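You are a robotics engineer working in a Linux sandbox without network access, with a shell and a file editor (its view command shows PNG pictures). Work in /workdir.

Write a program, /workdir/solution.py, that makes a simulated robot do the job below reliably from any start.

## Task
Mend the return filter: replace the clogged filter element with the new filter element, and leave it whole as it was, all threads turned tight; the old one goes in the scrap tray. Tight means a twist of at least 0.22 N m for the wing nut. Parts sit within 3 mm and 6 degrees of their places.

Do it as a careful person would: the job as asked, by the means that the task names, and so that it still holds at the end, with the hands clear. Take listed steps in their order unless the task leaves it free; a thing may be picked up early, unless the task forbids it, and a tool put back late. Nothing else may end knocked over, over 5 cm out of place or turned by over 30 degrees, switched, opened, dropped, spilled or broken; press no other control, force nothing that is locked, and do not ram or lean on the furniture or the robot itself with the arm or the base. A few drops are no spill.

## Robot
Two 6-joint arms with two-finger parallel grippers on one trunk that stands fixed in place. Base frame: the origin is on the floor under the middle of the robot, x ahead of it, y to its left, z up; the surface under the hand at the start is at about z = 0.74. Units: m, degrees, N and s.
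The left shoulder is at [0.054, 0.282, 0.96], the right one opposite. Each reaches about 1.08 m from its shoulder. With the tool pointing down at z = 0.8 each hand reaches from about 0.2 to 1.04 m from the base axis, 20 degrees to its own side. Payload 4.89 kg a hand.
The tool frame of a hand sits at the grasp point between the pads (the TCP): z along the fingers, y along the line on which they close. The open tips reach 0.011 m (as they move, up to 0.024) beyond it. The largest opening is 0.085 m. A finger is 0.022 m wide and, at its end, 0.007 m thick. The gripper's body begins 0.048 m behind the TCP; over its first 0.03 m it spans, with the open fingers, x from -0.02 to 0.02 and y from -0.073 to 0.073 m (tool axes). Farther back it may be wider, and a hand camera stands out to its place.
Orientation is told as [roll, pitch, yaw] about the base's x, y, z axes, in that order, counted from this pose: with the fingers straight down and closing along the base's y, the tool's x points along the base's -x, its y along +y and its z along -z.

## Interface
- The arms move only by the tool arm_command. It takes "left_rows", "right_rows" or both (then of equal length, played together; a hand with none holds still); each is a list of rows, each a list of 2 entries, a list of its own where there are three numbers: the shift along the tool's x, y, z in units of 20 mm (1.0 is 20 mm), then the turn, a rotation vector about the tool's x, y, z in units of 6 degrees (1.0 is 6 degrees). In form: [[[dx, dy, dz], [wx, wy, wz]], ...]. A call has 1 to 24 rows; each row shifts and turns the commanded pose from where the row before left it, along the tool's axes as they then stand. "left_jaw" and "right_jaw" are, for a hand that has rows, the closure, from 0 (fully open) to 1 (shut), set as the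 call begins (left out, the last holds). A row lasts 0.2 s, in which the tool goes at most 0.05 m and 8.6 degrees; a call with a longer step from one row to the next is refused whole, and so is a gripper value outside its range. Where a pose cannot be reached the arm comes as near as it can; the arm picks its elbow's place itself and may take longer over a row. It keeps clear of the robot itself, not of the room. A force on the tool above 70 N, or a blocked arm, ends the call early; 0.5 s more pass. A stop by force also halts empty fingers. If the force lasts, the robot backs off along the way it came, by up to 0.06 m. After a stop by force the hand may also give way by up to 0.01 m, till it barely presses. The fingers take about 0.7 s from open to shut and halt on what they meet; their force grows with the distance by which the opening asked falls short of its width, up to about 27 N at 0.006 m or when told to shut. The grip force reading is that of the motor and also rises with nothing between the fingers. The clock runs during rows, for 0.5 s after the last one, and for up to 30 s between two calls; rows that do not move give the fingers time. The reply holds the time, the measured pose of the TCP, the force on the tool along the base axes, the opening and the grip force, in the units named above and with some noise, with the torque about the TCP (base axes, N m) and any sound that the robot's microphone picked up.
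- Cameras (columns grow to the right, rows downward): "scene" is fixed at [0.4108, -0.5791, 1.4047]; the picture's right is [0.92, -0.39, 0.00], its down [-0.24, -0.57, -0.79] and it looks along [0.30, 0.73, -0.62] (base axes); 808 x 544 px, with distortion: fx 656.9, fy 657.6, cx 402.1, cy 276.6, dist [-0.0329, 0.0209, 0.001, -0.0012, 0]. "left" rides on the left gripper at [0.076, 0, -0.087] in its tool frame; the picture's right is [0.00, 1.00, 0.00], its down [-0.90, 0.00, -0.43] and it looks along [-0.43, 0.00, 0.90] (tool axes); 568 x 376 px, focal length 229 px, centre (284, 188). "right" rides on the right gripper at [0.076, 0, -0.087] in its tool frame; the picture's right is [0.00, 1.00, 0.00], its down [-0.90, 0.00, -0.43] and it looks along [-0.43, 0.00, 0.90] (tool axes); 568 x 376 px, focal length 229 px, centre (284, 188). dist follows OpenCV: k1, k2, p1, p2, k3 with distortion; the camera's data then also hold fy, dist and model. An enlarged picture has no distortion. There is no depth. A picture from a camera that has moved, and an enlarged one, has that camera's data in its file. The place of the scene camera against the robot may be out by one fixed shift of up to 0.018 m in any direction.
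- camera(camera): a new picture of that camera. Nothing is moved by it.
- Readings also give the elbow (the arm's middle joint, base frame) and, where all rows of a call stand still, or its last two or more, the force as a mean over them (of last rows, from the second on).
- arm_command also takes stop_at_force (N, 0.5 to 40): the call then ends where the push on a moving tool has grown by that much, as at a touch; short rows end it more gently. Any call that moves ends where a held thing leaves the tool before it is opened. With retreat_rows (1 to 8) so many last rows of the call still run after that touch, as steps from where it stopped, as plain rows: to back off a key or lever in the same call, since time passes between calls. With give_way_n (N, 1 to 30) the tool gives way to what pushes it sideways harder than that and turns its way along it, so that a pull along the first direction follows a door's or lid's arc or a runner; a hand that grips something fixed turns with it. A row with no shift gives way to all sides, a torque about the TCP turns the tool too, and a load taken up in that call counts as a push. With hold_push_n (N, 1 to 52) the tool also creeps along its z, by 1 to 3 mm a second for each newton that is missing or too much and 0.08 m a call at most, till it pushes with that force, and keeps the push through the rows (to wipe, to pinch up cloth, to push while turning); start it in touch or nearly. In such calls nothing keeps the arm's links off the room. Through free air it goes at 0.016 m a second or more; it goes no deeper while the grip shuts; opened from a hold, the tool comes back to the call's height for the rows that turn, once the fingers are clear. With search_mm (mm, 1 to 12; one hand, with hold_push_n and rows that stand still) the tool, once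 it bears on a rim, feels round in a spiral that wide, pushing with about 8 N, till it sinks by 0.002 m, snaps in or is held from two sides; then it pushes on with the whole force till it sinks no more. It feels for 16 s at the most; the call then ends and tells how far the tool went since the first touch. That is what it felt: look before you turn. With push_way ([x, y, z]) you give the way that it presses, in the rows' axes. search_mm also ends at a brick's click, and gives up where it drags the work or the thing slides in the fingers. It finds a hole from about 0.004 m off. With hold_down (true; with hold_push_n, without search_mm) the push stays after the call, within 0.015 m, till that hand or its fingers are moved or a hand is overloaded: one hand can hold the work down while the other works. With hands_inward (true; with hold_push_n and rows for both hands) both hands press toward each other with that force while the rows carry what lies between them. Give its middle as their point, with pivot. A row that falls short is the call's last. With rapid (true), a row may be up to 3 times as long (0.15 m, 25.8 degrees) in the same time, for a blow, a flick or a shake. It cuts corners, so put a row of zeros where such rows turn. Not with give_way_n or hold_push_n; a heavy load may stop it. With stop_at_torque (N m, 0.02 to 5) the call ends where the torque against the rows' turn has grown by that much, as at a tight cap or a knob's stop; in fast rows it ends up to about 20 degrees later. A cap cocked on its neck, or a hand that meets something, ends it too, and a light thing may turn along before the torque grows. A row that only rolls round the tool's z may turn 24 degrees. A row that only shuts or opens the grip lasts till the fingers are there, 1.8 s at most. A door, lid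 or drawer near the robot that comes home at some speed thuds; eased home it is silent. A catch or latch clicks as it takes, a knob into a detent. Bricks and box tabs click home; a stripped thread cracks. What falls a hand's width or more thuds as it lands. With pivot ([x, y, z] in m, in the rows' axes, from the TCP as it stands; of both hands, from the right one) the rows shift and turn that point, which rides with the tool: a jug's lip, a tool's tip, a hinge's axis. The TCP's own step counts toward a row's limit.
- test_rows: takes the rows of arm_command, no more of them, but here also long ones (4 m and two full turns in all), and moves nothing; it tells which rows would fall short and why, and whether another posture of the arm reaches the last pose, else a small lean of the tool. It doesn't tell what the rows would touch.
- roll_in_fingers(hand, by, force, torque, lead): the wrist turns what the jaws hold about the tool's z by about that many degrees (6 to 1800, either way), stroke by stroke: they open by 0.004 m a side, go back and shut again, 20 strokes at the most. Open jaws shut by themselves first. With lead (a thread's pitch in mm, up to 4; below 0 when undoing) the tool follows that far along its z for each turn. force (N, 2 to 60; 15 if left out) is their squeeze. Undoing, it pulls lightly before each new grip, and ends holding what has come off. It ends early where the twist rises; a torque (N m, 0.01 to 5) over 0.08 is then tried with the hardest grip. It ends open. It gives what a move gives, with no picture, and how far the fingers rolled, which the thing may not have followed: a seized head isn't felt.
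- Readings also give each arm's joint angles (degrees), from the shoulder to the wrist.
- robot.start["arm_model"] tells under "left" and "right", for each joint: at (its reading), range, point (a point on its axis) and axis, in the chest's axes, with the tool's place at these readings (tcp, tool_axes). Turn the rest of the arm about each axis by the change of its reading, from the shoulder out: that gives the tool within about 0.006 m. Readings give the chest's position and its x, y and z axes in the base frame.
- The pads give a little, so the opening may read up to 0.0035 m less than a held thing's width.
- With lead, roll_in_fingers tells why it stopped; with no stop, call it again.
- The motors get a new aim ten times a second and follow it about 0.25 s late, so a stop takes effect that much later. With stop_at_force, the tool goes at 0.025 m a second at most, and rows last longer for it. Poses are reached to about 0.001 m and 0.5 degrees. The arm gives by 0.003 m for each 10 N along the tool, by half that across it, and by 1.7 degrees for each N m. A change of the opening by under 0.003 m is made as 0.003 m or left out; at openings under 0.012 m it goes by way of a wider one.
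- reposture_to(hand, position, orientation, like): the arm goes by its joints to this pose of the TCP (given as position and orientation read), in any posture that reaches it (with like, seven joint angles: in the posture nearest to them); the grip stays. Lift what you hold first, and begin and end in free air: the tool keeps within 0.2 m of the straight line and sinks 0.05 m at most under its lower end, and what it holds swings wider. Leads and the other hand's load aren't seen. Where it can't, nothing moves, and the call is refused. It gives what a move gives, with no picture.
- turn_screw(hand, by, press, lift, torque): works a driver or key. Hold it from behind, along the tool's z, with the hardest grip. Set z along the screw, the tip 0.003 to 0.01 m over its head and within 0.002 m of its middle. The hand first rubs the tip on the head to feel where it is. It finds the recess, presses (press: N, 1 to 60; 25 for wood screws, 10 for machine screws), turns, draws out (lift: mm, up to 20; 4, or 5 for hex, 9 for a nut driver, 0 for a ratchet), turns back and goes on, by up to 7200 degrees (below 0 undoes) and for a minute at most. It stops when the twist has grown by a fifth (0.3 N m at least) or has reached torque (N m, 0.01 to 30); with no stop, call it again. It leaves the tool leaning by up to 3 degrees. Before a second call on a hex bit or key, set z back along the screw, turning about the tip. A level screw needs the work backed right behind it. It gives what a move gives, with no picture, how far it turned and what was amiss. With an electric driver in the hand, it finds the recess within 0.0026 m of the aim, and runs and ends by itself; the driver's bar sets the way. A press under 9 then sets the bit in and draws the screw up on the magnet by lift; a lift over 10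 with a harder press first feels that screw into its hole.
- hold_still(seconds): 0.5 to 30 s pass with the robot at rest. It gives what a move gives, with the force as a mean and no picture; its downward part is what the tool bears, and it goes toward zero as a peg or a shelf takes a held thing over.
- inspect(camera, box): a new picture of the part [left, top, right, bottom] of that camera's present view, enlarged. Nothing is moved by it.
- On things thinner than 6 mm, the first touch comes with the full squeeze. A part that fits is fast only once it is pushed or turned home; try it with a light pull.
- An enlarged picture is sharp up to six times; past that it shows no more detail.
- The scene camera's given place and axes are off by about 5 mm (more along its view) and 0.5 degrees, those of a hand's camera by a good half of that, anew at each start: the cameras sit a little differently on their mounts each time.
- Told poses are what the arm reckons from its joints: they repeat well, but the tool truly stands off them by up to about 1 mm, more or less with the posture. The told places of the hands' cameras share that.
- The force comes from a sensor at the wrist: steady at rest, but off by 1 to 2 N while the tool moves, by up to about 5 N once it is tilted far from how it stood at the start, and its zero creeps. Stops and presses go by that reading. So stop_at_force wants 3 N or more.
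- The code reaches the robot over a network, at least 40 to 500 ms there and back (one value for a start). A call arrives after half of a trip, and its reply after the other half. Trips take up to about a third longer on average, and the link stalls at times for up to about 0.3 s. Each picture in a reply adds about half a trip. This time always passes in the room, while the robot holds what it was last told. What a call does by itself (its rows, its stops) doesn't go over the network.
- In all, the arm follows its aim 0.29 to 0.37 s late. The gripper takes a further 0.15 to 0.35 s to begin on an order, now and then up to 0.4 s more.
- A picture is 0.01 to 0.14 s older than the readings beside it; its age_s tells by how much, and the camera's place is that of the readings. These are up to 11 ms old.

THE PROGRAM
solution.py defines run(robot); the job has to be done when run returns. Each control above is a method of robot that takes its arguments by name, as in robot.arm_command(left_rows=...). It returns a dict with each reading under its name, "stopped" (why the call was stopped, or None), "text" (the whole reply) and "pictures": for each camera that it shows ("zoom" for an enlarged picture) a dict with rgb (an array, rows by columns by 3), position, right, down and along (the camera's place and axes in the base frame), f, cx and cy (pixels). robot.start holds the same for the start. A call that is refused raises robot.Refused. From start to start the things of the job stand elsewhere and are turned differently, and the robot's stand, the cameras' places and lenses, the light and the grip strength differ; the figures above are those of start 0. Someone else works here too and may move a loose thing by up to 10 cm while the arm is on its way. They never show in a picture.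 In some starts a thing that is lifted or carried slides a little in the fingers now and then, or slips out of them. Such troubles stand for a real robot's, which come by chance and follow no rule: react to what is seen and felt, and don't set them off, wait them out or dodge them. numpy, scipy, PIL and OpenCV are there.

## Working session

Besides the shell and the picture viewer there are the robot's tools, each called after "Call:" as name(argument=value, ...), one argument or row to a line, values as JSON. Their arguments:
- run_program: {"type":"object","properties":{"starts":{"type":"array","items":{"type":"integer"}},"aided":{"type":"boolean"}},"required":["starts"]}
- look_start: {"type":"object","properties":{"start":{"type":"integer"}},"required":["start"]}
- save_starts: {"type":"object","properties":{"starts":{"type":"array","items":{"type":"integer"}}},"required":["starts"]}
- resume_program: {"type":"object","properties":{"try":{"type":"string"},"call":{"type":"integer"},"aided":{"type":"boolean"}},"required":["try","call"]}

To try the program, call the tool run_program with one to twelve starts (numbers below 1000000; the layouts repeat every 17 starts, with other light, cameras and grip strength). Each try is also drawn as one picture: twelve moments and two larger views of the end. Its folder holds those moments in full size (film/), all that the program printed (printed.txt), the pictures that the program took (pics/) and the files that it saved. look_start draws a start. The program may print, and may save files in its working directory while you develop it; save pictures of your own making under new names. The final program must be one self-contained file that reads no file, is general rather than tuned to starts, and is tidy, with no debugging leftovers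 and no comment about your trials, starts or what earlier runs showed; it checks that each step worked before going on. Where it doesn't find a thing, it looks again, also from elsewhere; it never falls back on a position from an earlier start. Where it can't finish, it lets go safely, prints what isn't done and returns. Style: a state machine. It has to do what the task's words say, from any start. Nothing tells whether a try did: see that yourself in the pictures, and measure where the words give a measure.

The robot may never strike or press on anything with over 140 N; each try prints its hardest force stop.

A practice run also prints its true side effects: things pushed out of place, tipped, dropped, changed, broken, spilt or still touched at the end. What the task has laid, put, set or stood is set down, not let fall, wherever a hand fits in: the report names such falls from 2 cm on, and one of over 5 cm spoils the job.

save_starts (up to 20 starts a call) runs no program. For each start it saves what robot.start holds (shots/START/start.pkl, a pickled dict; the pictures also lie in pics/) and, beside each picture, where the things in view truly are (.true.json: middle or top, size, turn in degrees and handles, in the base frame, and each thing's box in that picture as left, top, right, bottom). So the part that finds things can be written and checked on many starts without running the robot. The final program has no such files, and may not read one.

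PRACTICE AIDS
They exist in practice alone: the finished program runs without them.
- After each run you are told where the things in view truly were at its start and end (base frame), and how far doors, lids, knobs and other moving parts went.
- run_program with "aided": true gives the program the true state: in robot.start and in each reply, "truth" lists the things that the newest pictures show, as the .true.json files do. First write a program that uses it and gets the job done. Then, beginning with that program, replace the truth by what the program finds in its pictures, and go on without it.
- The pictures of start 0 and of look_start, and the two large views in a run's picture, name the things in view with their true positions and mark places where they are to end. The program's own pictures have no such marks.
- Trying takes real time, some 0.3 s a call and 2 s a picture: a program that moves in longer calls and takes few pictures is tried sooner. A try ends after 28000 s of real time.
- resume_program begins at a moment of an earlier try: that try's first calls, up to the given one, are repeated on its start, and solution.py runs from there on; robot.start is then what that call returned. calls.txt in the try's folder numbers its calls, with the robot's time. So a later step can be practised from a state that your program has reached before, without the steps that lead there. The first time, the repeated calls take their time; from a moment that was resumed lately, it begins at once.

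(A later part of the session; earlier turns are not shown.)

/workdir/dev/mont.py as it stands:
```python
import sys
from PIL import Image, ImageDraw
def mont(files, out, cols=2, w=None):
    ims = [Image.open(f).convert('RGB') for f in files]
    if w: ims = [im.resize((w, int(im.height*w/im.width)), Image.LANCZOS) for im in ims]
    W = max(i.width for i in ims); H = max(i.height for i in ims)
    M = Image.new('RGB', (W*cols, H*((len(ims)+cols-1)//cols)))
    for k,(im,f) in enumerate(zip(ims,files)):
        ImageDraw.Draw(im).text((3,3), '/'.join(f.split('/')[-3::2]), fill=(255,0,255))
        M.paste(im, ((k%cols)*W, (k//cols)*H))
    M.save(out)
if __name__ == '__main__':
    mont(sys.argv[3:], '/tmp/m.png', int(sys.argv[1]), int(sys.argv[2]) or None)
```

Call:
run_program(
  starts=[41,42,43,44,45,46,47,48],
  aided=true,
)

```text
start 41: the program ran to its end; ended at 1078 s after 745 calls; force stops 0; side effects: none; picture: runs/023_start41/film.png
truly, at the start (base frame, m): new filter element middle [0.864, 0.283, 0.762], turned 127.0 degrees; filter housing middle [0.785, 0.14, 0.82], turned -90.0 degrees; sealing collar middle [0.785, 0.14, 0.866], turned -90.0 degrees; wing nut middle [0.785, 0.14, 0.879], turned -90.0 degrees; filter scrap top [0.825, -0.085, 0.744], turned -90.0 degrees; scrap tray middle [0.825, -0.085, 0.757], turned -90.0 degrees
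truly, at the end (base frame, m): new filter element middle [0.785, 0.14, 0.807], turned 126.0 degrees; bypass disc middle [0.785, 0.139, 0.833], turned -91.0 degrees; magnet ring middle [0.785, 0.139, 0.841], turned -85.0 degrees; element spring middle [0.785, 0.14, 0.851], turned -90.0 degrees; filter housing middle [0.785, 0.139, 0.82], turned -90.0 degrees; sealing collar middle [0.785, 0.14, 0.866], turned -91.0 degrees; wing nut middle [0.785, 0.14, 0.879], turned 82.0 degrees; clogged filter element middle [0.823, -0.085, 0.766], turned -88.0 degrees; filter scrap top [0.825, -0.085, 0.744], turned -90.0 degrees
UNDO: the wing nut slipped out
BUILD: the magnet ring slipped out
RESCUE: the fingers didn't close on the magnet ring
RESCUE: the fingers didn't close on the magnet ring
BUILD: the magnet ring slipped out
BUILD: the magnet ring slipped out
The filter is mended, with 0.35 N m on the wing nut, and the clogged element is in the scrap tray.

start 42: the program ran to its end; ended at 1072 s after 686 calls; force stops 0; side effects: none; picture: runs/023_start42/film.png
truly, at the start (base frame, m): new filter element middle [0.868, 0.234, 0.762], turned 154.0 degrees; filter housing middle [0.835, 0.04, 0.82], turned -90.0 degrees; sealing collar middle [0.835, 0.04, 0.866], turned -90.0 degrees; wing nut middle [0.835, 0.04, 0.879], turned -90.0 degrees; filter scrap top [0.875, -0.185, 0.744], turned -90.0 degrees; filter head middle [0.835, 0.04, 0.814], turned -90.0 degrees
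truly, at the end (base frame, m): new filter element middle [0.835, 0.04, 0.807], turned 151.0 degrees; filter housing middle [0.835, 0.04, 0.82], turned -91.0 degrees; sealing collar middle [0.835, 0.04, 0.866], turned -93.0 degrees; wing nut middle [0.835, 0.04, 0.879], turned -94.0 degrees; clogged filter element middle [0.871, -0.184, 0.766], turned -28.0 degrees; filter scrap top [0.875, -0.185, 0.744], turned -90.0 degrees
UNDO: the wing nut slipped out
SCRAP: the clogged filter element slipped out
BUILD: the new filter element slipped out
The filter is mended, with 0.36 N m on the wing nut, and the clogged element is in the scrap tray.

start 43: the program ran to its end; ended at 1300 s after 788 calls; force stops 0; side effects: none; picture: runs/023_start43/film.png
truly, at the start (base frame, m): new filter element middle [0.787, 0.287, 0.762], turned -25.0 degrees; filter housing middle [0.785, -0.01, 0.82], turned -90.0 degrees; sealing collar middle [0.785, -0.01, 0.866], turned -90.0 degrees; wing nut middle [0.785, -0.01, 0.879], turned -90.0 degrees; filter scrap top [0.825, -0.235, 0.744], turned -90.0 degrees; scrap tray middle [0.825, -0.235, 0.757], turned -90.0 degrees; filter head middle [0.785, -0.01, 0.814], turned -90.0 degrees
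truly, at the end (base frame, m): new filter element middle [0.787, 0.287, 0.762], turned -25.0 degrees; filter housing middle [0.785, -0.01, 0.82], turned -89.0 degrees; sealing collar middle [0.785, -0.01, 0.866], turned -89.0 degrees; wing nut middle [0.62, -0.065, 0.748], turned -7.0 degrees; filter scrap top [0.825, -0.235, 0.744], turned -90.0 degrees
UNDO: the wing nut slipped out
RESCUE: too much has gone wrong
Not done: the clogged filter element isn't in the scrap tray.
Not done: the new filter element isn't in its place.
Not done: the wing nut isn't in its place.
Not done: the wing nut hasn't been tightened.

start 44: the program ran to its end; ended at 858 s after 394 calls; force stops 0; side effects: none; picture: runs/023_start44/film.png
truly, at the start (base frame, m): new filter element middle [0.803, 0.202, 0.762], turned -127.0 degrees; filter housing middle [0.735, -0.06, 0.82], turned -90.0 degrees; sealing collar middle [0.735, -0.06, 0.866], turned -90.0 degrees; wing nut middle [0.735, -0.06, 0.879], turned -90.0 degrees; filter scrap top [0.775, -0.285, 0.744], turned -90.0 degrees; scrap tray middle [0.775, -0.285, 0.757], turned -90.0 degrees
truly, at the end (base frame, m): new filter element middle [0.803, 0.202, 0.762], turned -127.0 degrees; bypass disc middle [0.735, -0.06, 0.836], turned -91.0 degrees; magnet ring middle [0.735, -0.06, 0.844], turned -90.0 degrees; filter housing middle [0.727, -0.032, 0.875], turned -89.0 degrees; sealing collar middle [0.61, -0.059, 0.743], turned -84.0 degrees; wing nut middle [0.66, -0.19, 0.749], turned -51.0 degrees; clogged filter element middle [0.736, -0.062, 0.809], turned -90.0 degrees; filter scrap top [0.775, -0.286, 0.744], turned -90.0 degrees; scrap tray middle [0.775, -0.286,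 0.757], turned -90.0 degrees
UNDO: the wing nut slipped out
RESCUE: the fingers didn't close on the wing nut
STRIP: the filter housing slipped out
SEARCH: the filter housing is nowhere to be seen
Not done: the clogged filter element isn't in the scrap tray.
Not done: the new filter element isn't in its place.
Not done: the filter housing isn't in its place.
Not done: the sealing collar isn't in its place.
Not done: the wing nut isn't in its place.
Not done: the wing nut hasn't been tightened.

start 45: the program ran to its end; ended at 1193 s after 687 calls; force stops 0; side effects: none; picture: runs/023_start45/film.png
truly, at the start (base frame, m): new filter element middle [0.916, 0.309, 0.762], turned -144.0 degrees; filter housing middle [0.835, 0.14, 0.82], turned -90.0 degrees; sealing collar middle [0.835, 0.14, 0.866], turned -90.0 degrees; wing nut middle [0.835, 0.14, 0.879], turned -90.0 degrees; filter scrap top [0.875, -0.085, 0.744], turned -90.0 degrees; filter head middle [0.835, 0.14, 0.814], turned -90.0 degrees
truly, at the end (base frame, m): new filter element middle [0.835, 0.14, 0.807], turned -145.0 degrees; magnet ring middle [0.835, 0.139, 0.841], turned -91.0 degrees; element spring middle [0.836, 0.14, 0.851], turned -90.0 degrees; filter housing middle [0.835, 0.14, 0.82], turned -88.0 degrees; sealing collar middle [0.835, 0.14, 0.866], turned -89.0 degrees; wing nut middle [0.835, 0.14, 0.879], turned -98.0 degrees; clogged filter element middle [0.871, -0.086, 0.766], turned -90.0 degrees; filter scrap top [0.875, -0.085, 0.744], turned -90.0 degrees
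UNDO: the wing nut slipped out
RESCUE: the fingers didn't close on the wing nut
RESCUE: the fingers didn't close on the wing nut
RESCUE: the fingers didn't close on the wing nut
STRIP: the sealing collar slipped out
STRIP: the filter housing slipped out
The filter is mended, with 0.35 N m on the wing nut, and the clogged element is in the scrap tray.

start 46: the program ran to its end; ended at 1034 s after 703 calls; force stops 0; side effects: none; picture: runs/023_start46/film.png
truly, at the start (base frame, m): new filter element middle [0.834, 0.232, 0.762], turned 61.0 degrees; filter housing middle [0.785, 0.04, 0.82], turned -90.0 degrees; sealing collar middle [0.785, 0.04, 0.866], turned -90.0 degrees; wing nut middle [0.785, 0.04, 0.879], turned -90.0 degrees; filter scrap top [0.825, -0.185, 0.744], turned -90.0 degrees; scrap tray middle [0.825, -0.185, 0.757], turned -90.0 degrees; filter head middle [0.785, 0.04, 0.814], turned -90.0 degrees
truly, at the end (base frame, m): new filter element middle [0.785, 0.04, 0.807], turned 61.0 degrees; element spring middle [0.785, 0.039, 0.851], turned -91.0 degrees; filter housing middle [0.786, 0.04, 0.82], turned -85.0 degrees; sealing collar middle [0.785, 0.04, 0.866], turned -90.0 degrees; wing nut middle [0.785, 0.04, 0.879], turned -97.0 degrees; clogged filter element middle [0.822, -0.184, 0.766], turned -90.0 degrees; filter scrap top [0.825, -0.185, 0.744], turned -90.0 degrees
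UNDO: the wing nut slipped out
STRIP: the sealing collar slipped out
STRIP: the filter housing slipped out
STRIP: the filter housing slipped out
BUILD: the new filter element slipped out
The filter is mended, with 0.32 N m on the wing nut, and the clogged element is in the scrap tray.

start 47: the program ran to its end; ended at 735 s after 488 calls; force stops 0; side effects: none; picture: runs/023_start47/film.png
truly, at the start (base frame, m): new filter element middle [0.678, 0.148, 0.762], turned 86.0 degrees; filter housing middle [0.785, 0.14, 0.82], turned -90.0 degrees; sealing collar middle [0.785, 0.14, 0.866], turned -90.0 degrees; wing nut middle [0.785, 0.14, 0.879], turned -90.0 degrees; filter scrap top [0.825, -0.085, 0.744], turned -90.0 degrees; filter head middle [0.785, 0.14, 0.814], turned -90.0 degrees; scrap tray middle [0.825, -0.085, 0.757], turned -90.0 degrees
truly, at the end (base frame, m): new filter element middle [0.785, 0.139, 0.807], turned 86.0 degrees; bypass disc middle [0.785, 0.14, 0.833], turned -93.0 degrees; magnet ring middle [0.786, 0.14, 0.841], turned -90.0 degrees; element spring middle [0.785, 0.139, 0.851], turned -90.0 degrees; filter housing middle [0.669, 0.343, 0.782], turned 150.0 degrees; sealing collar middle [0.85, 0.269, 0.743], turned -90.0 degrees; wing nut middle [0.74, 0.02, 0.749], turned -90.0 degrees; clogged filter element middle [0.825, -0.084, 0.766], turned -90.0 degrees; filter scrap top [0.825, -0.085, 0.744], turned -90.0 degrees
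SCRAP: the clogged filter element is no longer where it was
SCRAP: the clogged filter element slipped out
BUILD: the filter housing slipped out
RESCUE: the filter housing is out of reach
Not done: the filter housing isn't in its place.
Not done: the sealing collar isn't in its place.
Not done: the wing nut isn't in its place.
Not done: the wing nut hasn't been tightened.

start 48: the program ran to its end; ended at 1102 s after 747 calls; force stops 0; side effects: none; picture: runs/023_start48/film.png
truly, at the start (base frame, m): new filter element middle [0.776, 0.222, 0.762], turned 66.0 degrees; filter housing middle [0.835, 0.09, 0.82], turned -90.0 degrees; sealing collar middle [0.835, 0.09, 0.866], turned -90.0 degrees; wing nut middle [0.835, 0.09, 0.879], turned -90.0 degrees; filter scrap top [0.875, -0.135, 0.744], turned -90.0 degrees
truly, at the end (base frame, m): filter housing middle [0.835, 0.09, 0.82], turned -7.0 degrees; sealing collar middle [0.836, 0.09, 0.866], turned -89.0 degrees; wing nut middle [0.835, 0.09, 0.879], turned 81.0 degrees; clogged filter element middle [0.87, -0.135, 0.766], turned -90.0 degrees; filter scrap top [0.875, -0.135, 0.744], turned -90.0 degrees
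STRIP: the filter housing slipped out
STRIP: the bypass disc slipped out
BUILD: the sealing collar slipped out
The filter is mended, with 0.36 N m on the wing nut, and the clogged element is in the scrap tray.
```

```bash
cd /workdir; grep -n "DROP\|SETBACK\|POSE\|>> rescue\|>> tip_up\|>> search\|>> look" runs/023_start47/log.txt | tail -n 50 | cut -c1-200
```

```text
353:!! SETBACK pick the clogged filter element is no longer where it was
358:>> search
359:>> look_round clogged filter element
366:      POSE element z47 span=0.05 score=0.71 m=[ 0.7356 -0.0791  0.762 ] ax=[0. 0. 1.] 0.8s T e=[2 2 0] tilt 0 yaw -90.0
367:>> look_closely clogged filter element
371:      POSE element z48 span=0.012 score=0.71 m=[ 0.7344 -0.0793  0.762 ] ax=[0. 0. 1.] 0.5s T e=[0 2 0] tilt 0 yaw -90.0
375:      POSE element z49 span=0.0036666666666666666 score=0.69 m=[ 0.7343 -0.0799  0.762 ] ax=[0. 0. 1.] 0.6s T e=[0 1 0] tilt 0 yaw -90.0
376:>> rescue
394:>> search
395:>> look_round clogged filter element
401:      POSE element z50 span=0.05 score=0.72 m=[ 0.6606 -0.079   0.762 ] ax=[0. 0. 1.] 0.8s T e=[1 2 0] tilt 0 yaw -90.0
402:>> look_closely clogged filter element
406:      POSE element z51 span=0.012 score=0.71 m=[ 0.6606 -0.079   0.762 ] ax=[0. 0. 1.] 0.3s T e=[1 2 0] tilt 0 yaw -90.0
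410:      POSE element z52 span=0.0036666666666666666 score=0.71 m=[ 0.6602 -0.0798  0.762 ] ax=[0. 0. 1.] 0.3s T e=[0 1 0] tilt 0 yaw -90.0
431:!! DROP clogged filter element [ 0.6603 -0.0807  0.75  ]
435:!! SETBACK carry the clogged filter element slipped out
440:>> search
441:>> look_round clogged filter element
448:      POSE element z56 span=0.05 score=0.72 m=[ 0.6606 -0.0789  0.762 ] ax=[0. 0. 1.] 0.7s T e=[1 2 0] tilt 0 yaw -90.0
449:>> look_closely clogged filter element
453:      POSE element z57 span=0.012 score=0.72 m=[ 0.6602 -0.0793  0.762 ] ax=[0. 0. 1.] 0.4s T e=[0 2 0] tilt 0 yaw -90.0
457:      POSE element z58 span=0.0036666666666666666 score=0.73 m=[ 0.6602 -0.0801  0.762 ] ax=[0. 0. 1.] 0.3s T e=[0 1 0] tilt 0 yaw -90.0
661:!! DROP filter housing [0.7492 0.2071 0.8693]
665:!! SETBACK carry the filter housing slipped out
669:>> search
670:>> look_round filter housing
676:      POSE housing z87 span=0.05 score=0.18 m=[0.6779 0.3209 0.7825] ax=[0. 0. 1.] 1.7s T e=[  9 -22   0] tilt 180 yaw 150.0
678:      POSE housing z88 span=0.05 score=0.35 m=[1.0019 0.0898 0.7694] ax=[0.17 0.98 0.  ] 1.7s T e=[ 333 -253  -13] tilt 180 yaw 150.0
680:      POSE housing z89 span=0.05 score=0.29 m=[0.7939 0.1479 0.8215] ax=[0. 0. 1.] 3.4s T e=[ 125 -195   39] tilt 180 yaw 150.0
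682:      POSE housing z90 span=0.05 score=0.22 m=[0.8646 0.1697 0.7694] ax=[0. 1. 0.] 6.1s T e=[ 196 -173  -13] tilt 180 yaw 150.0
684:      POSE housing z91 span=0.05 score=0.24 m=[0.7864 0.2336 0.7694] ax=[-1.  0.  0.] 2.7s T e=[ 117 -109  -13] tilt 180 yaw 150.0
686:      POSE housing z92 span=0.05 score=0.17 m=[0.7607 0.2248 0.7694] ax=[-0.09  1.    0.  ] 2.3s T e=[  92 -118  -13] tilt 180 yaw 150.0
688:      POSE housing z93 span=0.05 score=0.24 m=[0.7035 0.1616 0.7694] ax=[0. 1. 0.] 2.4s T e=[  35 -181  -13] tilt 180 yaw 150.0
690:      POSE housing z94 span=0.05 score=0.22 m=[0.7038 0.1191 0.7694] ax=[-0. -1.  0.] 5.0s T e=[  35 -224  -13] tilt 180 yaw 150.0
692:      POSE housing z95 span=0.05 score=0.24 m=[0.7778 0.1337 0.8155] ax=[0. 0. 1.] 6.3s T e=[ 109 -209   33] tilt 180 yaw 150.0
693:>> look_round filter housing
699:      POSE housing z96 span=0.05 score=0.50 m=[1.0118 0.1402 0.7694] ax=[-0.09 -1.    0.  ] 2.0s T e=[ 343 -203  -13] tilt 180 yaw 150.0
701:      POSE housing z97 span=0.05 score=0.09 m=[0.6857 0.3007 0.7825] ax=[0. 0. 1.] 2.1s T e=[ 17 -42   0] tilt 180 yaw 150.0
703:      POSE housing z98 span=0.05 score=0.32 m=[0.7863 0.1396 0.8965] ax=[0. 0. 1.] 3.6s T e=[ 117 -203  115] tilt 180 yaw 150.0
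705:      POSE housing z99 span=0.05 score=0.24 m=[0.8661 0.1155 0.7694] ax=[-0. -1.  0.] 2.8s T e=[ 197 -228  -13] tilt 180 yaw 150.0
707:      POSE housing z100 span=0.05 score=0.24 m=[0.7882 0.2319 0.7694] ax=[-1.  0.  0.] 3.6s T e=[ 119 -111  -13] tilt 180 yaw 150.0
709:      POSE housing z101 span=0.05 score=0.23 m=[0.7054 0.1793 0.7694] ax=[0. 1. 0.] 3.6s T e=[  36 -164  -13] tilt 180 yaw 150.0
711:      POSE housing z102 span=0.05 score=0.27 m=[0.705  0.1665 0.7694] ax=[0. 1. 0.] 3.7s T e=[  36 -177  -13] tilt 180 yaw 150.0
713:      POSE housing z103 span=0.05 score=0.21 m=[0.7719 0.0511 0.7694] ax=[-1.  0.  0.] 3.3s T e=[ 103 -292  -13] tilt 180 yaw 150.0
715:      POSE housing z104 span=0.05 score=0.21 m=[0.7926 0.0511 0.7694] ax=[1. 0. 0.] 3.6s T e=[ 124 -292  -13] tilt 180 yaw 150.0
716:>> look_closely filter housing
720:      POSE housing z105 span=0.012 score=0.56 m=[1.0159 0.1403 0.7694] ax=[0.17 0.98 0.  ] 1.4s T e=[ 347 -203  -13] tilt 180 yaw 150.0
724:      POSE housing z106 span=0.007083333333333334 score=0.52 m=[1.0149 0.1366 0.7694] ax=[0.17 0.98 0.  ] 1.2s T e=[ 346 -206  -13] tilt 180 yaw 150.0
725:>> rescue
726:!! SETBACK rescue the filter housing is out of reach
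```

```bash
cd /workdir; grep -n "DROP\|SETBACK\|span=0.00\|>> rescue\|>> tip_up\|>> set_down" runs/023_start43/log.txt | head -n 60 | cut -c1-200
```

```text
156:>> set_down right
162:!! SETBACK set_down the wing nut slipped out
197:      POSE ing nut z32 span=0.0025 score=0.59 m=[ 0.7566 -0.1271  0.7485] ax=[0.97 0.26 0.  ] 0.4s T e=[-3 -2  0] tilt 129 yaw -75.0
198:>> rescue
209:>> set_down right
247:      POSE ing nut z42 span=0.0025 score=0.56 m=[ 0.7078 -0.1244  0.7485] ax=[0.98 0.17 0.  ] 0.4s T e=[-3 -1  0] tilt 129 yaw -81.0
248:>> rescue
258:>> tip_up right
304:      POSE ing nut z53 span=0.0025 score=0.64 m=[ 0.6403 -0.0965  0.7485] ax=[-0.17  0.98  0.  ] 0.3s T e=[-1 -3  0] tilt 129 yaw 9.0
305:>> rescue
314:>> tip_up right
357:      POSE ing nut z63 span=0.0025 score=0.63 m=[ 0.6193 -0.0676  0.7485] ax=[0. 1. 0.] 0.4s T e=[-2 -4  0] tilt 129 yaw -3.0
358:>> rescue
367:>> tip_up right
410:      POSE ing nut z73 span=0.0025 score=0.62 m=[ 0.6189 -0.0669  0.7485] ax=[0.09 1.   0.  ] 0.5s T e=[-2 -3  0] tilt 129 yaw -5.0
411:>> rescue
420:>> tip_up right
463:      POSE ing nut z83 span=0.0025 score=0.62 m=[ 0.6184 -0.0659  0.7485] ax=[0. 1. 0.] 0.3s T e=[-2 -3  0] tilt 129 yaw 1.0
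464:>> rescue
473:>> tip_up right
516:      POSE ing nut z93 span=0.0025 score=0.64 m=[ 0.6189 -0.0663  0.7485] ax=[0. 1. 0.] 0.4s T e=[-1 -3  0] tilt 129 yaw 0.0
517:>> rescue
526:>> tip_up right
569:      POSE ing nut z103 span=0.0025 score=0.62 m=[ 0.6196 -0.0658  0.7485] ax=[0. 1. 0.] 0.4s T e=[-1 -3  0] tilt 129 yaw -2.0
570:>> rescue
579:>> tip_up right
622:      POSE ing nut z113 span=0.0025 score=0.60 m=[ 0.6187 -0.0652  0.7485] ax=[0.09 1.   0.  ] 0.3s T e=[-1 -3  0] tilt 129 yaw -5.0
623:>> rescue
632:>> tip_up right
675:      POSE ing nut z123 span=0.0025 score=0.62 m=[ 0.6188 -0.0662  0.7485] ax=[0. 1. 0.] 0.4s T e=[-1 -3  0] tilt 129 yaw 0.0
676:>> rescue
685:>> tip_up right
728:      POSE ing nut z133 span=0.0025 score=0.64 m=[ 0.6193 -0.0664  0.7485] ax=[0. 1. 0.] 0.4s T e=[-1 -2  0] tilt 129 yaw 0.0
729:>> rescue
738:>> tip_up right
781:      POSE ing nut z143 span=0.0025 score=0.65 m=[ 0.6191 -0.0665  0.7485] ax=[0. 1. 0.] 0.4s T e=[-1 -3  0] tilt 129 yaw -1.0
782:>> rescue
791:>> tip_up right
834:      POSE ing nut z153 span=0.0025 score=0.62 m=[ 0.6187 -0.0668  0.7485] ax=[0. 1. 0.] 0.4s T e=[-1 -3  0] tilt 129 yaw -2.0
835:>> rescue
844:>> tip_up right
887:      POSE ing nut z163 span=0.0025 score=0.64 m=[ 0.619  -0.0656  0.7485] ax=[0. 1. 0.] 0.5s T e=[-2 -3  0] tilt 129 yaw -1.0
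888:>> rescue
897:>> tip_up right
940:      POSE ing nut z173 span=0.0025 score=0.62 m=[ 0.6196 -0.0667  0.7485] ax=[0. 1. 0.] 0.5s T e=[ 0 -3  0] tilt 129 yaw -2.0
941:>> rescue
950:>> tip_up right
993:      POSE ing nut z183 span=0.0025 score=0.61 m=[ 0.6194 -0.0667  0.7485] ax=[0. 1. 0.] 0.4s T e=[-2 -4  0] tilt 129 yaw -4.0
994:>> rescue
1003:>> tip_up right
1046:      POSE ing nut z193 span=0.0025 score=0.62 m=[ 0.6194 -0.067   0.7485] ax=[0.09 1.   0.  ] 0.4s T e=[-2 -3  0] tilt 129 yaw -6.0
1047:>> rescue
1056:>> tip_up right
1099:      POSE ing nut z203 span=0.0025 score=0.64 m=[ 0.6188 -0.0657  0.7485] ax=[0. 1. 0.] 0.4s T e=[-1 -3  0] tilt 129 yaw -1.0
1100:>> rescue
1109:>> tip_up right
1152:      POSE ing nut z213 span=0.0025 score=0.61 m=[ 0.6199 -0.0667  0.7485] ax=[0. 1. 0.] 0.3s T e=[-1 -4  0] tilt 129 yaw -4.0
1153:>> rescue
1162:>> tip_up right
1205:      POSE ing nut z223 span=0.0025 score=0.60 m=[ 0.6191 -0.0677  0.7485] ax=[0.09 1.   0.  ] 0.5s T e=[-1 -3  0] tilt 129 yaw -7.0
```

```bash
cd /workdir; sed -n 140,170p runs/023_start43/log.txt | cut -c1-230; sed -n 248,275p runs/023_start43/log.txt | cut -c1-230; cat dev/zp.py; echo; for f in runs/0*_start*/log.txt; do grep "POSE ing nut.*span=0.0025\|POSE ing nut.*span=0.007" $f | grep -o "tilt [0-9]*" | tr '\n' ' ' | sed "s|^|$f |; s/$/\n/"; done | grep tilt
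```

```text
101 t=148 r n1 d=[0 0 0] w=[0 0 0] ht_jaw=1.00 p=[0.7847, -0.011, 0.907] o=[-0.1, 0.0, -90.1] F=[2.1, 0.3, -0.1] Tz=0.0 op=0.0166 g=34.7  
102 t=150 r n8 d=[ 0.   0.  -0.6] w=[   0.    0. -180.] p=[0.7845, -0.0108, 0.9076] o=[0.0, -0.3, 90.3] F=[0.2, 3.3, -0.7] Tz=-0.01 op=0.0166 g=34.8  
103 t=152 r n4 d=[0 0 0] w=[0 0 0] p=[0.7845, -0.0107, 0.9075] o=[0.0, -0.2, 90.0] F=[-1.0, 0.6, -0.7] Tz=0.0 op=0.0166 g=34.9  
104 t=153 r n1 d=[ 0.   0.  -1.1] w=[0. 0. 0.] p=[0.7847, -0.0108, 0.9083] o=[0.0, -0.2, 90.0] F=[-0.9, 0.3, -1.1] Tz=0.0 op=0.0166 g=34.6  
105 t=154 r n4 d=[0 0 0] w=[0 0 0] p=[0.7847, -0.0108, 0.9083] o=[0.0, -0.2, 90.0] F=[-0.9, 0.4, -1.0] Tz=0.0 op=0.0166 g=35.0  
106 t=155 r n1 d=[ 0.   0.  -1.1] w=[0. 0. 0.] p=[0.7845, -0.0107, 0.9095] o=[0.0, -0.2, 90.0] F=[-0.9, 0.3, -0.9] Tz=0.01 op=0.0166 g=34.9  
107 t=157 r n4 d=[0 0 0] w=[0 0 0] p=[0.7845, -0.0107, 0.9094] o=[0.0, -0.2, 90.0] F=[-0.7, 0.0, -1.0] Tz=0.01 op=0.0166 g=34.4  
108 t=158 r n1 d=[ 0.   0.  -1.1] w=[0. 0. 0.] p=[0.7844, -0.0108, 0.9102] o=[0.0, -0.2, 90.0] F=[-0.8, 0.3, -1.1] Tz=0.01 op=0.0166 g=35.3  
109 t=159 r n4 d=[0 0 0] w=[0 0 0] p=[0.7844, -0.0108, 0.9102] o=[0.0, -0.2, 90.0] F=[-0.6, 0.2, -0.9] Tz=0.0 op=0.0166 g=34.7  
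110 t=160 r n1 d=[ 0.   0.  -1.1] w=[0. 0. 0.] p=[0.7846, -0.0107, 0.912] o=[0.0, -0.2, 90.0] F=[-0.6, 0.3, -0.9] Tz=0.0 op=0.0166 g=34.3  
111 t=162 r n4 d=[0 0 0] w=[0 0 0] p=[0.7846, -0.0107, 0.9119] o=[0.0, -0.2, 90.0] F=[-0.5, 0.0, -1.0] Tz=0.0 op=0.0166 g=35.2  
      nut_on_thread False
112 inspect z22 [235, 194, 330, 257]
      FIT NUT z22 score=0.63 c=[ 0.7846 -0.0125  0.8955] dg=[ 0.04 -1.84  0.  ] T [0.785, -0.011, 0.891] [0.882, 0.901] tilt 0
113 t=164 r n4 d=[  0.   0. -12.] w=[0. 0. 0.] p=[0.7849, -0.0113, 0.9242] o=[0.0, -0.2, 90.0] F=[-0.4, 0.4, -0.9] Tz=0.0 op=0.0166 g=34.9  
114 t=165 r n1 d=[0. 0. 0.] w=[0. 0. 0.] p=[0.7848, -0.0113, 0.924] o=[0.0, -0.2, 90.0] F=[-0.4, 0.5, -1.0] Tz=0.01 op=0.0166 g=35.1  
>> set_down right
>> carry right
115 t=166 r n1 d=[28.5 13.3  1.4] w=[0. 0. 0.] p=[0.771, -0.0395, 0.9217] o=[0.0, -0.2, 90.0] F=[-0.1, 0.4, -0.5] Tz=0.0 op=0.0166 g=35.0  
116 t=166 r n1 d=[21.4  9.8 17.7] w=[0. 0. 0.] p=[0.7618, -0.0613, 0.9054] o=[0.0, -0.2, 90.0] F=[-0.1, 0.4, -1.0] Tz=0.0 op=0.0166 g=35.3  
117 t=168 r n4 d=[ 67.4  31.7 115.4] w=[0. 0. 0.] p=[0.73, -0.1288, 0.7895] o=[0.0, -0.2, 90.0] F=[-0.4, 0.5, -0.6] Tz=0.0 op=0.0144 g=0.9  
118 t=169 r n1 d=[0. 0. 8.] w=[0. 0. 0.] p=[0.7301, -0.1286, 0.7876] o=[0.0, -0.2, 90.0] F=[-0.5, 0.6, -0.4] Tz=0.01 op=0.0 g=25.4 STOP stopped in row 1 (right hand): the held thing left the tool; the commanded pose is now the 
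!! SETBACK set_down the wing nut slipped out
>> recover
119 t=171 r n0 d=0 w=0 econds=2.00 p=[0.7301, -0.1285, 0.7877] o=[0.0, -0.2, 90.0] F=[-0.6, 0.3, -0.3] Tz=0.01 op=0.0 g=25.3  
120 t=173 r n1 d=[0 0 0] w=[0 0 0] ht_jaw=0.56 p=[0.7301, -0.1285, 0.7877] o=[0.0, -0.2, 90.0] F=[-0.5, 0.4, -0.4] Tz=0.01 op=0.0368 g=0.1  
121 t=174 r n5 d=[   0.     0.  -140.3] w=[0. 0. 0.] p=[0.7297, -0.1293, 0.9277] o=[0.0, -0.2, 90.0] F=[-0.1, 0.1, -1.0] Tz=0.01 op=0.0368 g=0.0  
>> search
>> look_round wing nut
122 t=176 r n4 d=[   0.     0.  -117.2] w=[0. 0. 0.] p=[0.7296, -0.1294, 1.0454] o=[0.0, -0.2, 90.0] F=[-0.4, 0.6, -1.2] Tz=0.0 op=0.0368 g=0.1  
123 t=179 r n12 d=[-46.  -51.5   0.2] w=[ 0.  0. 90.] p=[0.8068, -0.1292, 1.0454] o=[0.1, 0.0, -0.2] F=[-0.8, 0.6, -0.8] Tz=0.01 op=0.0368 g=0.0  
>> rescue
170 t=257 r n3 d=[-0.2  0.4  0.4] w=[ 0.   0.  46.8] p=[0.708, -0.1248, 0.9284] o=[0.0, -0.1, 0.0] F=[-0.3, 0.2, 0.1] Tz=0.01 op=0.0387 g=0.1  
>> grope right
171 t=259 r n1 d=[0 0 0] w=[0 0 0] ht_jaw=0.31 p=[0.708, -0.1248, 0.9284] o=[0.0, -0.1, 0.1] F=[-0.4, 0.5, 0.1] Tz=0.01 op=0.0589 g=0.0  
172 t=261 r n9 d=[-1.1 -2.9  0.1] w=[   0.     0.  -181.7] p=[0.712, -0.1236, 0.9279] o=[-0.2, -0.3, -178.1] F=[-1.2, 0.2, -0.2] Tz=0.01 op=0.0589 g=0.2  
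173 t=262 r n1 d=[ 0.2 -0.  32.6] w=[-0.2  0.3  0.2] p=[0.7128, -0.1232, 0.8962] o=[0.0, 0.4, -178.2] F=[-0.4, 0.3, 0.3] Tz=0.01 op=0.0589 g=0.0  
174 t=268 r n24 d=[ 0.   0.  71.9] w=[0. 0. 0.] _force=4.00 p=[0.7129, -0.1233, 0.8235] o=[0.0, 0.4, -178.2] F=[-0.5, 0.3, -0.4] Tz=0.01 op=0.0589 g=0.2  
175 t=272 r n20 d=[ 0.   0.  59.9] w=[0. 0. 0.] _force=4.00 p=[0.7132, -0.1234, 0.764] o=[0.0, 0.4, -178.2] F=[-0.1, 0.4, -0.2] Tz=0.01 op=0.0589 g=0.1  
176 t=274 r n1 d=[0 0 0] w=[0 0 0] ht_jaw=1.00 p=[0.7132, -0.1234, 0.7642] o=[-0.1, 0.4, -178.4] F=[-0.1, 0.6, -0.1] Tz=0.02 op=0.0419 g=34.7  
177 t=276 r n4 d=[  0.   0. -12.] w=[0. 0. 0.] p=[0.7128, -0.1235, 0.7753] o=[-0.1, 0.4, -178.4] F=[-0.7, 0.7, -0.7] Tz=0.0 op=0.0419 g=35.1  
>> tip_up right
>> choose_spot right wing nut
>> carry right
178 t=277 r n1 d=[  0.   0. -17.] w=[0. 0. 0.] p=[0.7131, -0.1232, 0.7925] o=[-0.1, 0.4, -178.4] F=[-0.8, 0.8, -1.2] Tz=0.0 op=0.0419 g=35.0  
179 t=279 r n3 d=[-72.9  -5.5  -0.1] w=[-0.1 -0.4 -0.1] p=[0.6404, -0.1202, 0.7921] o=[0.1, 0.0, -178.4] F=[-0.3, 1.0, -1.2] Tz=0.01 op=0.0419 g=34.7  
180 t=284 r n24 d=[  0.    0.  -14.1] w=[  0.    0.  191.8] p=[0.6404, -0.1199, 0.8065] o=[-0.3, 0.0, -9.9] F=[-0.4, 0.3, -0.5] Tz=-0.01 op=0.0419 g=35.0  
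181 t=287 r n10 d=[ 0.   0.  -5.9] w=[ 0.   0.  79.9] p=[0.6407, -0.1198, 0.8133] o=[-0.3, -0.1, -89.9] F=[-0.3, 0.8, -1.0] Tz=0.0 op=0.0419 g=34.9  
182 t=289 r n9 d=[0. 0. 0.] w=[ 0. 67.  0.] p=[0.64, -0.1203, 0.8134] o=[0.0, 66.9, -90.2] F=[1.2, -0.5, 1.5] Tz=0.17 op=0.0419 g=35.0  
183 t=295 r n24 d=[-39.5   0.   16.8] w=[0. 0. 0.] _force=4.00 p=[0.6406, -0.1193, 0.7712] o=[-0.1, 66.8, -90.2] F=[1.2, 0.1, 1.2] Tz=0.2 op=0.0419 g=34.8  
184 t=297 r n14 d=[-23.1   0.    9.8] w=[0. 0. 0.] _force=4.00 p=[0.6403, -0.1193, 0.7601] o=[0.0, 66.8, -90.1] F=[0.9, -0.2, 2.8] Tz=0.15 op=0.0419 g=34.0 STOP stopped in row 9 (right hand): the force on the tool changed by as mu
185 t=299 r n9 d=[-13.9   0.    5.9] w=[0. 0. 0.] _force=4.00 p=[0.6403, -0.1193, 0.7601] o=[-0.1, 66.8, -90.2] F=[1.2, -0.1, 2.4] Tz=0.17 op=0.0419 g=35.0 STOP stopped in row 3 (right hand): the force on the tool changed by as mu
186 t=300 r n1 d=[0 0 0] w=[0 0 0] ht_jaw=0.27 p=[0.6403, -0.1193, 0.7601] o=[-0.1, 66.8, -90.2] F=[1.3, 0.2, 2.0] Tz=0.21 op=0.0624 g=0.1  
187 t=302 r n5 d=[154.6   0.  -65.6] w=[0. 0. 0.] p=[0.6407, -0.1192, 0.9278] o=[-0.1, 66.7, -90.3] F=[1.5, 0.0, 1.4] Tz=0.21 op=0.0624 g=0.0  
188 t=304 r n9 d=[0. 0. 0.] w=[ -0. -67.  -0.] p=[0.6407, -0.1189, 0.928] o=[0.0, -0.1, -90.1] F=[-0.1, 0.0, -1.1] Tz=0.01 op=0.0624 g=0.0  
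>> search
>> look_round wing nut
189 t=306 r n4 d=[   0.     0.  -117.1] w=[0. 0. 0.] p=[0.6406, -0.1188, 1.045] o=[0.0, 0.0, -90.1] F=[-0.4, 0.5, -0.9] Tz=-0.01 op=0.0624 g=0.1  
190 t=309 r n12 d=[-30.4  64.5   0. ] w=[  0.   0. -90.] p=[0.717, -0.0969, 1.0447] o=[-0.3, 0.2, 0.1] F=[-0.5, 0.3, -0.9] Tz=0.0 op=0.0624 g=0.0  
import sys,glob
z=sorted(glob.glob(f'/workdir/runs/{sys.argv[1]}/pics/*zoom.png'),key=lambda f:int(f.split('/')[-1].split('_')[0]))
print(' '.join(z[int(n)-1] for n in sys.argv[2:]))

runs/016_start5/log.txt tilt 0 
runs/017_start7/log.txt tilt 0 tilt 0 
runs/017_start8/log.txt tilt 0 
runs/018_start0/log.txt tilt 90 tilt 0 tilt 0 tilt 0 
runs/018_start12/log.txt tilt 0 
runs/018_start2/log.txt tilt 90 tilt 0 tilt 0 
runs/019_start15/log.txt tilt 0 
runs/019_start2/log.txt tilt 0 
runs/020_start10/log.txt tilt 0 tilt 0 
runs/020_start16/log.txt tilt 0 
runs/020_start5/log.txt tilt 0 tilt 0 
runs/020_start8/log.txt tilt 0 tilt 0 
runs/021_start33/log.txt tilt 0 
runs/021_start38/log.txt tilt 0 
runs/021_start40/log.txt tilt 0 
runs/023_start41/log.txt tilt 0 
runs/023_start42/log.txt tilt 0 tilt 0 
runs/023_start43/log.txt tilt 129 tilt 129 tilt 129 tilt 129 tilt 129 tilt 129 tilt 129 tilt 129 tilt 129 tilt 129 tilt 129 tilt 129 tilt 129 tilt 129 tilt 129 tilt 129 tilt 129 tilt 129 tilt 129 tilt 129 
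runs/023_start44/log.txt tilt 90 tilt 90 tilt 0 tilt 0 tilt 0 
runs/023_start45/log.txt tilt 0 tilt 0 tilt 0 tilt 0 tilt 0 
runs/023_start46/log.txt tilt 0 tilt 0 
```

```bash
cd /workdir; grep -n "DROP\|SETBACK\|POSE\|>> rescue\|>> tip_up\|>> search\|>> look" runs/023_start44/log.txt | sed -n '/DROP filter housing/,$p' | head -n 30 | cut -c1-200
```

```text
338:!! DROP filter housing [ 0.7294 -0.0433  0.9175]
342:!! SETBACK carry the filter housing slipped out
346:>> search
347:>> look_round filter housing
353:      POSE housing z46 span=0.05 score=0.23 m=[ 0.7192 -0.0039  0.8245] ax=[0. 0. 1.] 3.2s T e=[ -8  28 -50] tilt 45 yaw -89.0
355:      POSE housing z47 span=0.05 score=0.51 m=[ 0.9339 -0.0874  0.7694] ax=[-0.17 -0.98  0.  ] 1.8s T e=[ 207  -55 -106] tilt 45 yaw -89.0
357:      POSE housing z48 span=0.05 score=0.38 m=[ 0.7222 -0.017   0.8845] ax=[0. 0. 1.] 3.5s T e=[-5 15 10] tilt 45 yaw -89.0
359:      POSE housing z49 span=0.05 score=0.19 m=[ 0.8149 -0.0316  0.7694] ax=[0. 1. 0.] 6.3s T e=[  88    0 -106] tilt 45 yaw -89.0
361:      POSE housing z50 span=0.05 score=0.16 m=[0.7305 0.0251 0.7694] ax=[-0.17  0.98  0.  ] 2.5s T e=[   3   57 -106] tilt 45 yaw -89.0
363:      POSE housing z51 span=0.05 score=0.13 m=[0.7097 0.0439 0.7694] ax=[ 0.26 -0.97  0.  ] 1.9s T e=[ -17   76 -106] tilt 45 yaw -89.0
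365:      POSE housing z52 span=0.05 score=0.17 m=[ 0.6452 -0.0737  0.7694] ax=[1. 0. 0.] 1.8s T e=[ -82  -42 -106] tilt 45 yaw -89.0
367:      POSE housing z53 span=0.05 score=0.23 m=[ 0.6418 -0.0776  0.7694] ax=[1. 0. 0.] 5.0s T e=[ -85  -46 -106] tilt 45 yaw -89.0
369:      POSE housing z54 span=0.05 score=0.32 m=[ 0.7511 -0.1452  0.7694] ax=[0. 1. 0.] 6.0s T e=[  24 -113 -106] tilt 45 yaw -89.0
370:>> look_closely filter housing
374:      POSE housing z55 span=0.012 score=0.45 m=[ 0.9346 -0.0912  0.7694] ax=[0.17 0.98 0.  ] 1.3s T e=[ 208  -59 -106] tilt 45 yaw -89.0
378:      POSE housing z56 span=0.007083333333333334 score=0.31 m=[ 0.9409 -0.0937  0.7694] ax=[0.17 0.98 0.  ] 1.0s T e=[ 214  -62 -106] tilt 45 yaw -89.0
379:>> look_round filter housing
385:      POSE housing z57 span=0.05 score=0.20 m=[0.7404 0.0252 0.7694] ax=[0.98 0.17 0.  ] 2.7s T e=[  13   57 -106] tilt 45 yaw -89.0
387:      POSE housing z58 span=0.05 score=0.50 m=[ 0.9335 -0.0882  0.7694] ax=[0.17 0.98 0.  ] 2.1s T e=[ 206  -56 -106] tilt 45 yaw -89.0
389:      POSE housing z59 span=0.05 score=0.28 m=[ 0.7278 -0.0434  0.841 ] ax=[ 0.13 -0.22  0.97] 4.7s T e=[  1 -11 -34] tilt 45 yaw -89.0
391:      POSE housing z60 span=0.05 score=0.23 m=[ 0.8154 -0.0327  0.7694] ax=[0. 1. 0.] 3.2s T e=[  88   -1 -106] tilt 45 yaw -89.0
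393:      POSE housing z61 span=0.05 score=0.19 m=[0.7921 0.0042 0.7694] ax=[-0.17  0.98  0.  ] 2.8s T e=[  65   36 -106] tilt 45 yaw -89.0
395:      POSE housing z62 span=0.05 score=0.26 m=[ 0.7172 -0.0172  0.8365] ax=[0. 0. 1.] 4.1s T e=[-10  15 -38] tilt 45 yaw -89.0
397:      POSE housing z63 span=0.05 score=0.22 m=[ 0.6541 -0.0832  0.7694] ax=[-0. -1.  0.] 3.5s T e=[ -73  -51 -106] tilt 45 yaw -89.0
399:      POSE housing z64 span=0.05 score=0.36 m=[ 0.7405 -0.1495  0.7694] ax=[1. 0. 0.] 3.3s T e=[  14 -118 -106] tilt 45 yaw -89.0
401:      POSE housing z65 span=0.05 score=0.33 m=[ 0.7522 -0.16    0.7694] ax=[-0. -1.  0.] 3.0s T e=[  25 -128 -106] tilt 45 yaw -89.0
402:>> look_closely filter housing
406:      POSE housing z66 span=0.012 score=0.45 m=[ 0.9346 -0.0912  0.7694] ax=[0.17 0.98 0.  ] 0.9s T e=[ 208  -59 -106] tilt 45 yaw -89.0
410:      POSE housing z67 span=0.007083333333333334 score=0.33 m=[ 0.9409 -0.0937  0.7694] ax=[0.17 0.98 0.  ] 1.3s T e=[ 214  -62 -106] tilt 45 yaw -89.0
411:>> look_round filter housing
```

```bash
cd /workdir; python3 dev/mont.py 3 560 $(python3 dev/zp.py 023_start43 31 32 42 63) $(python3 dev/zp.py 023_start47 87 97 106) $(python3 dev/zp.py 023_start44 48 59); grep -n "tilt 90" runs/023_start44/log.txt runs/018_start0/log.txt runs/018_start2/log.txt | grep "span=0.0025" | cut -c1-200
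```

```text
runs/023_start44/log.txt:196:      POSE ing nut z27 span=0.0025 score=0.35 m=[ 0.945  -0.0801  0.7485] ax=[-0.94  0.34  0.  ] 0.4s T e=[176 113  -1] tilt 90 yaw -141.0
runs/023_start44/log.txt:205:      POSE ing nut z29 span=0.0025 score=0.69 m=[ 0.7693 -0.1924  0.7485] ax=[ 0.64 -0.77  0.  ] 0.5s T e=[ 0  1 -1] tilt 90 yaw -141.0
runs/018_start0/log.txt:183:      POSE ing nut z25 span=0.0025 score=0.70 m=[ 0.6835 -0.0778  0.7485] ax=[ 0.98 -0.17  0.  ] 0.4s T e=[ 1  2 -1] tilt 90 yaw 78.0
runs/018_start0/log.txt:542:      POSE element z71 span=0.0025 score=0.81 m=[ 0.6388 -0.0573  0.7623] ax=[0. 1. 0.] 0.3s T e=[1 0 0] tilt 90 yaw -2.0
runs/018_start2/log.txt:237:      POSE ing nut z44 span=0.0025 score=0.74 m=[ 0.5762 -0.043   0.7485] ax=[0.94 0.34 0.  ] 0.4s T e=[ 0  0 -1] tilt 90 yaw -76.0
runs/018_start2/log.txt:479:      POSE  spring z87 span=0.0025 score=0.59 m=[0.7721 0.0531 0.749 ] ax=[-0.09  1.    0.  ] 0.2s T e=[0 0 0] tilt 90 yaw 180.0
runs/018_start2/log.txt:525:      POSE  spring z97 span=0.0025 score=0.59 m=[0.7696 0.0527 0.749 ] ax=[-0.09  1.    0.  ] 0.3s T e=[-2  0  0] tilt 90 yaw 180.0
runs/018_start2/log.txt:569:      POSE  spring z106 span=0.0025 score=0.55 m=[0.7696 0.0526 0.749 ] ax=[0. 1. 0.] 0.3s T e=[-2  0  0] tilt 90 yaw 180.0
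runs/018_start2/log.txt:613:      POSE  spring z115 span=0.0025 score=0.55 m=[0.7725 0.0526 0.749 ] ax=[-0.09  1.    0.  ] 0.3s T e=[0 0 0] tilt 90 yaw 180.0
runs/018_start2/log.txt:657:      POSE  spring z124 span=0.0025 score=0.57 m=[0.7696 0.0527 0.749 ] ax=[0. 1. 0.] 0.3s T e=[-2  0  0] tilt 90 yaw 180.0
runs/018_start2/log.txt:703:      POSE  spring z134 span=0.0025 score=0.59 m=[0.7723 0.0529 0.749 ] ax=[-0.09  1.    0.  ] 0.3s T e=[0 0 0] tilt 90 yaw 180.0
runs/018_start2/log.txt:750:      POSE  spring z144 span=0.0025 score=0.58 m=[0.7721 0.0528 0.749 ] ax=[-0.09  1.    0.  ] 0.2s T e=[0 0 0] tilt 90 yaw 180.0
```

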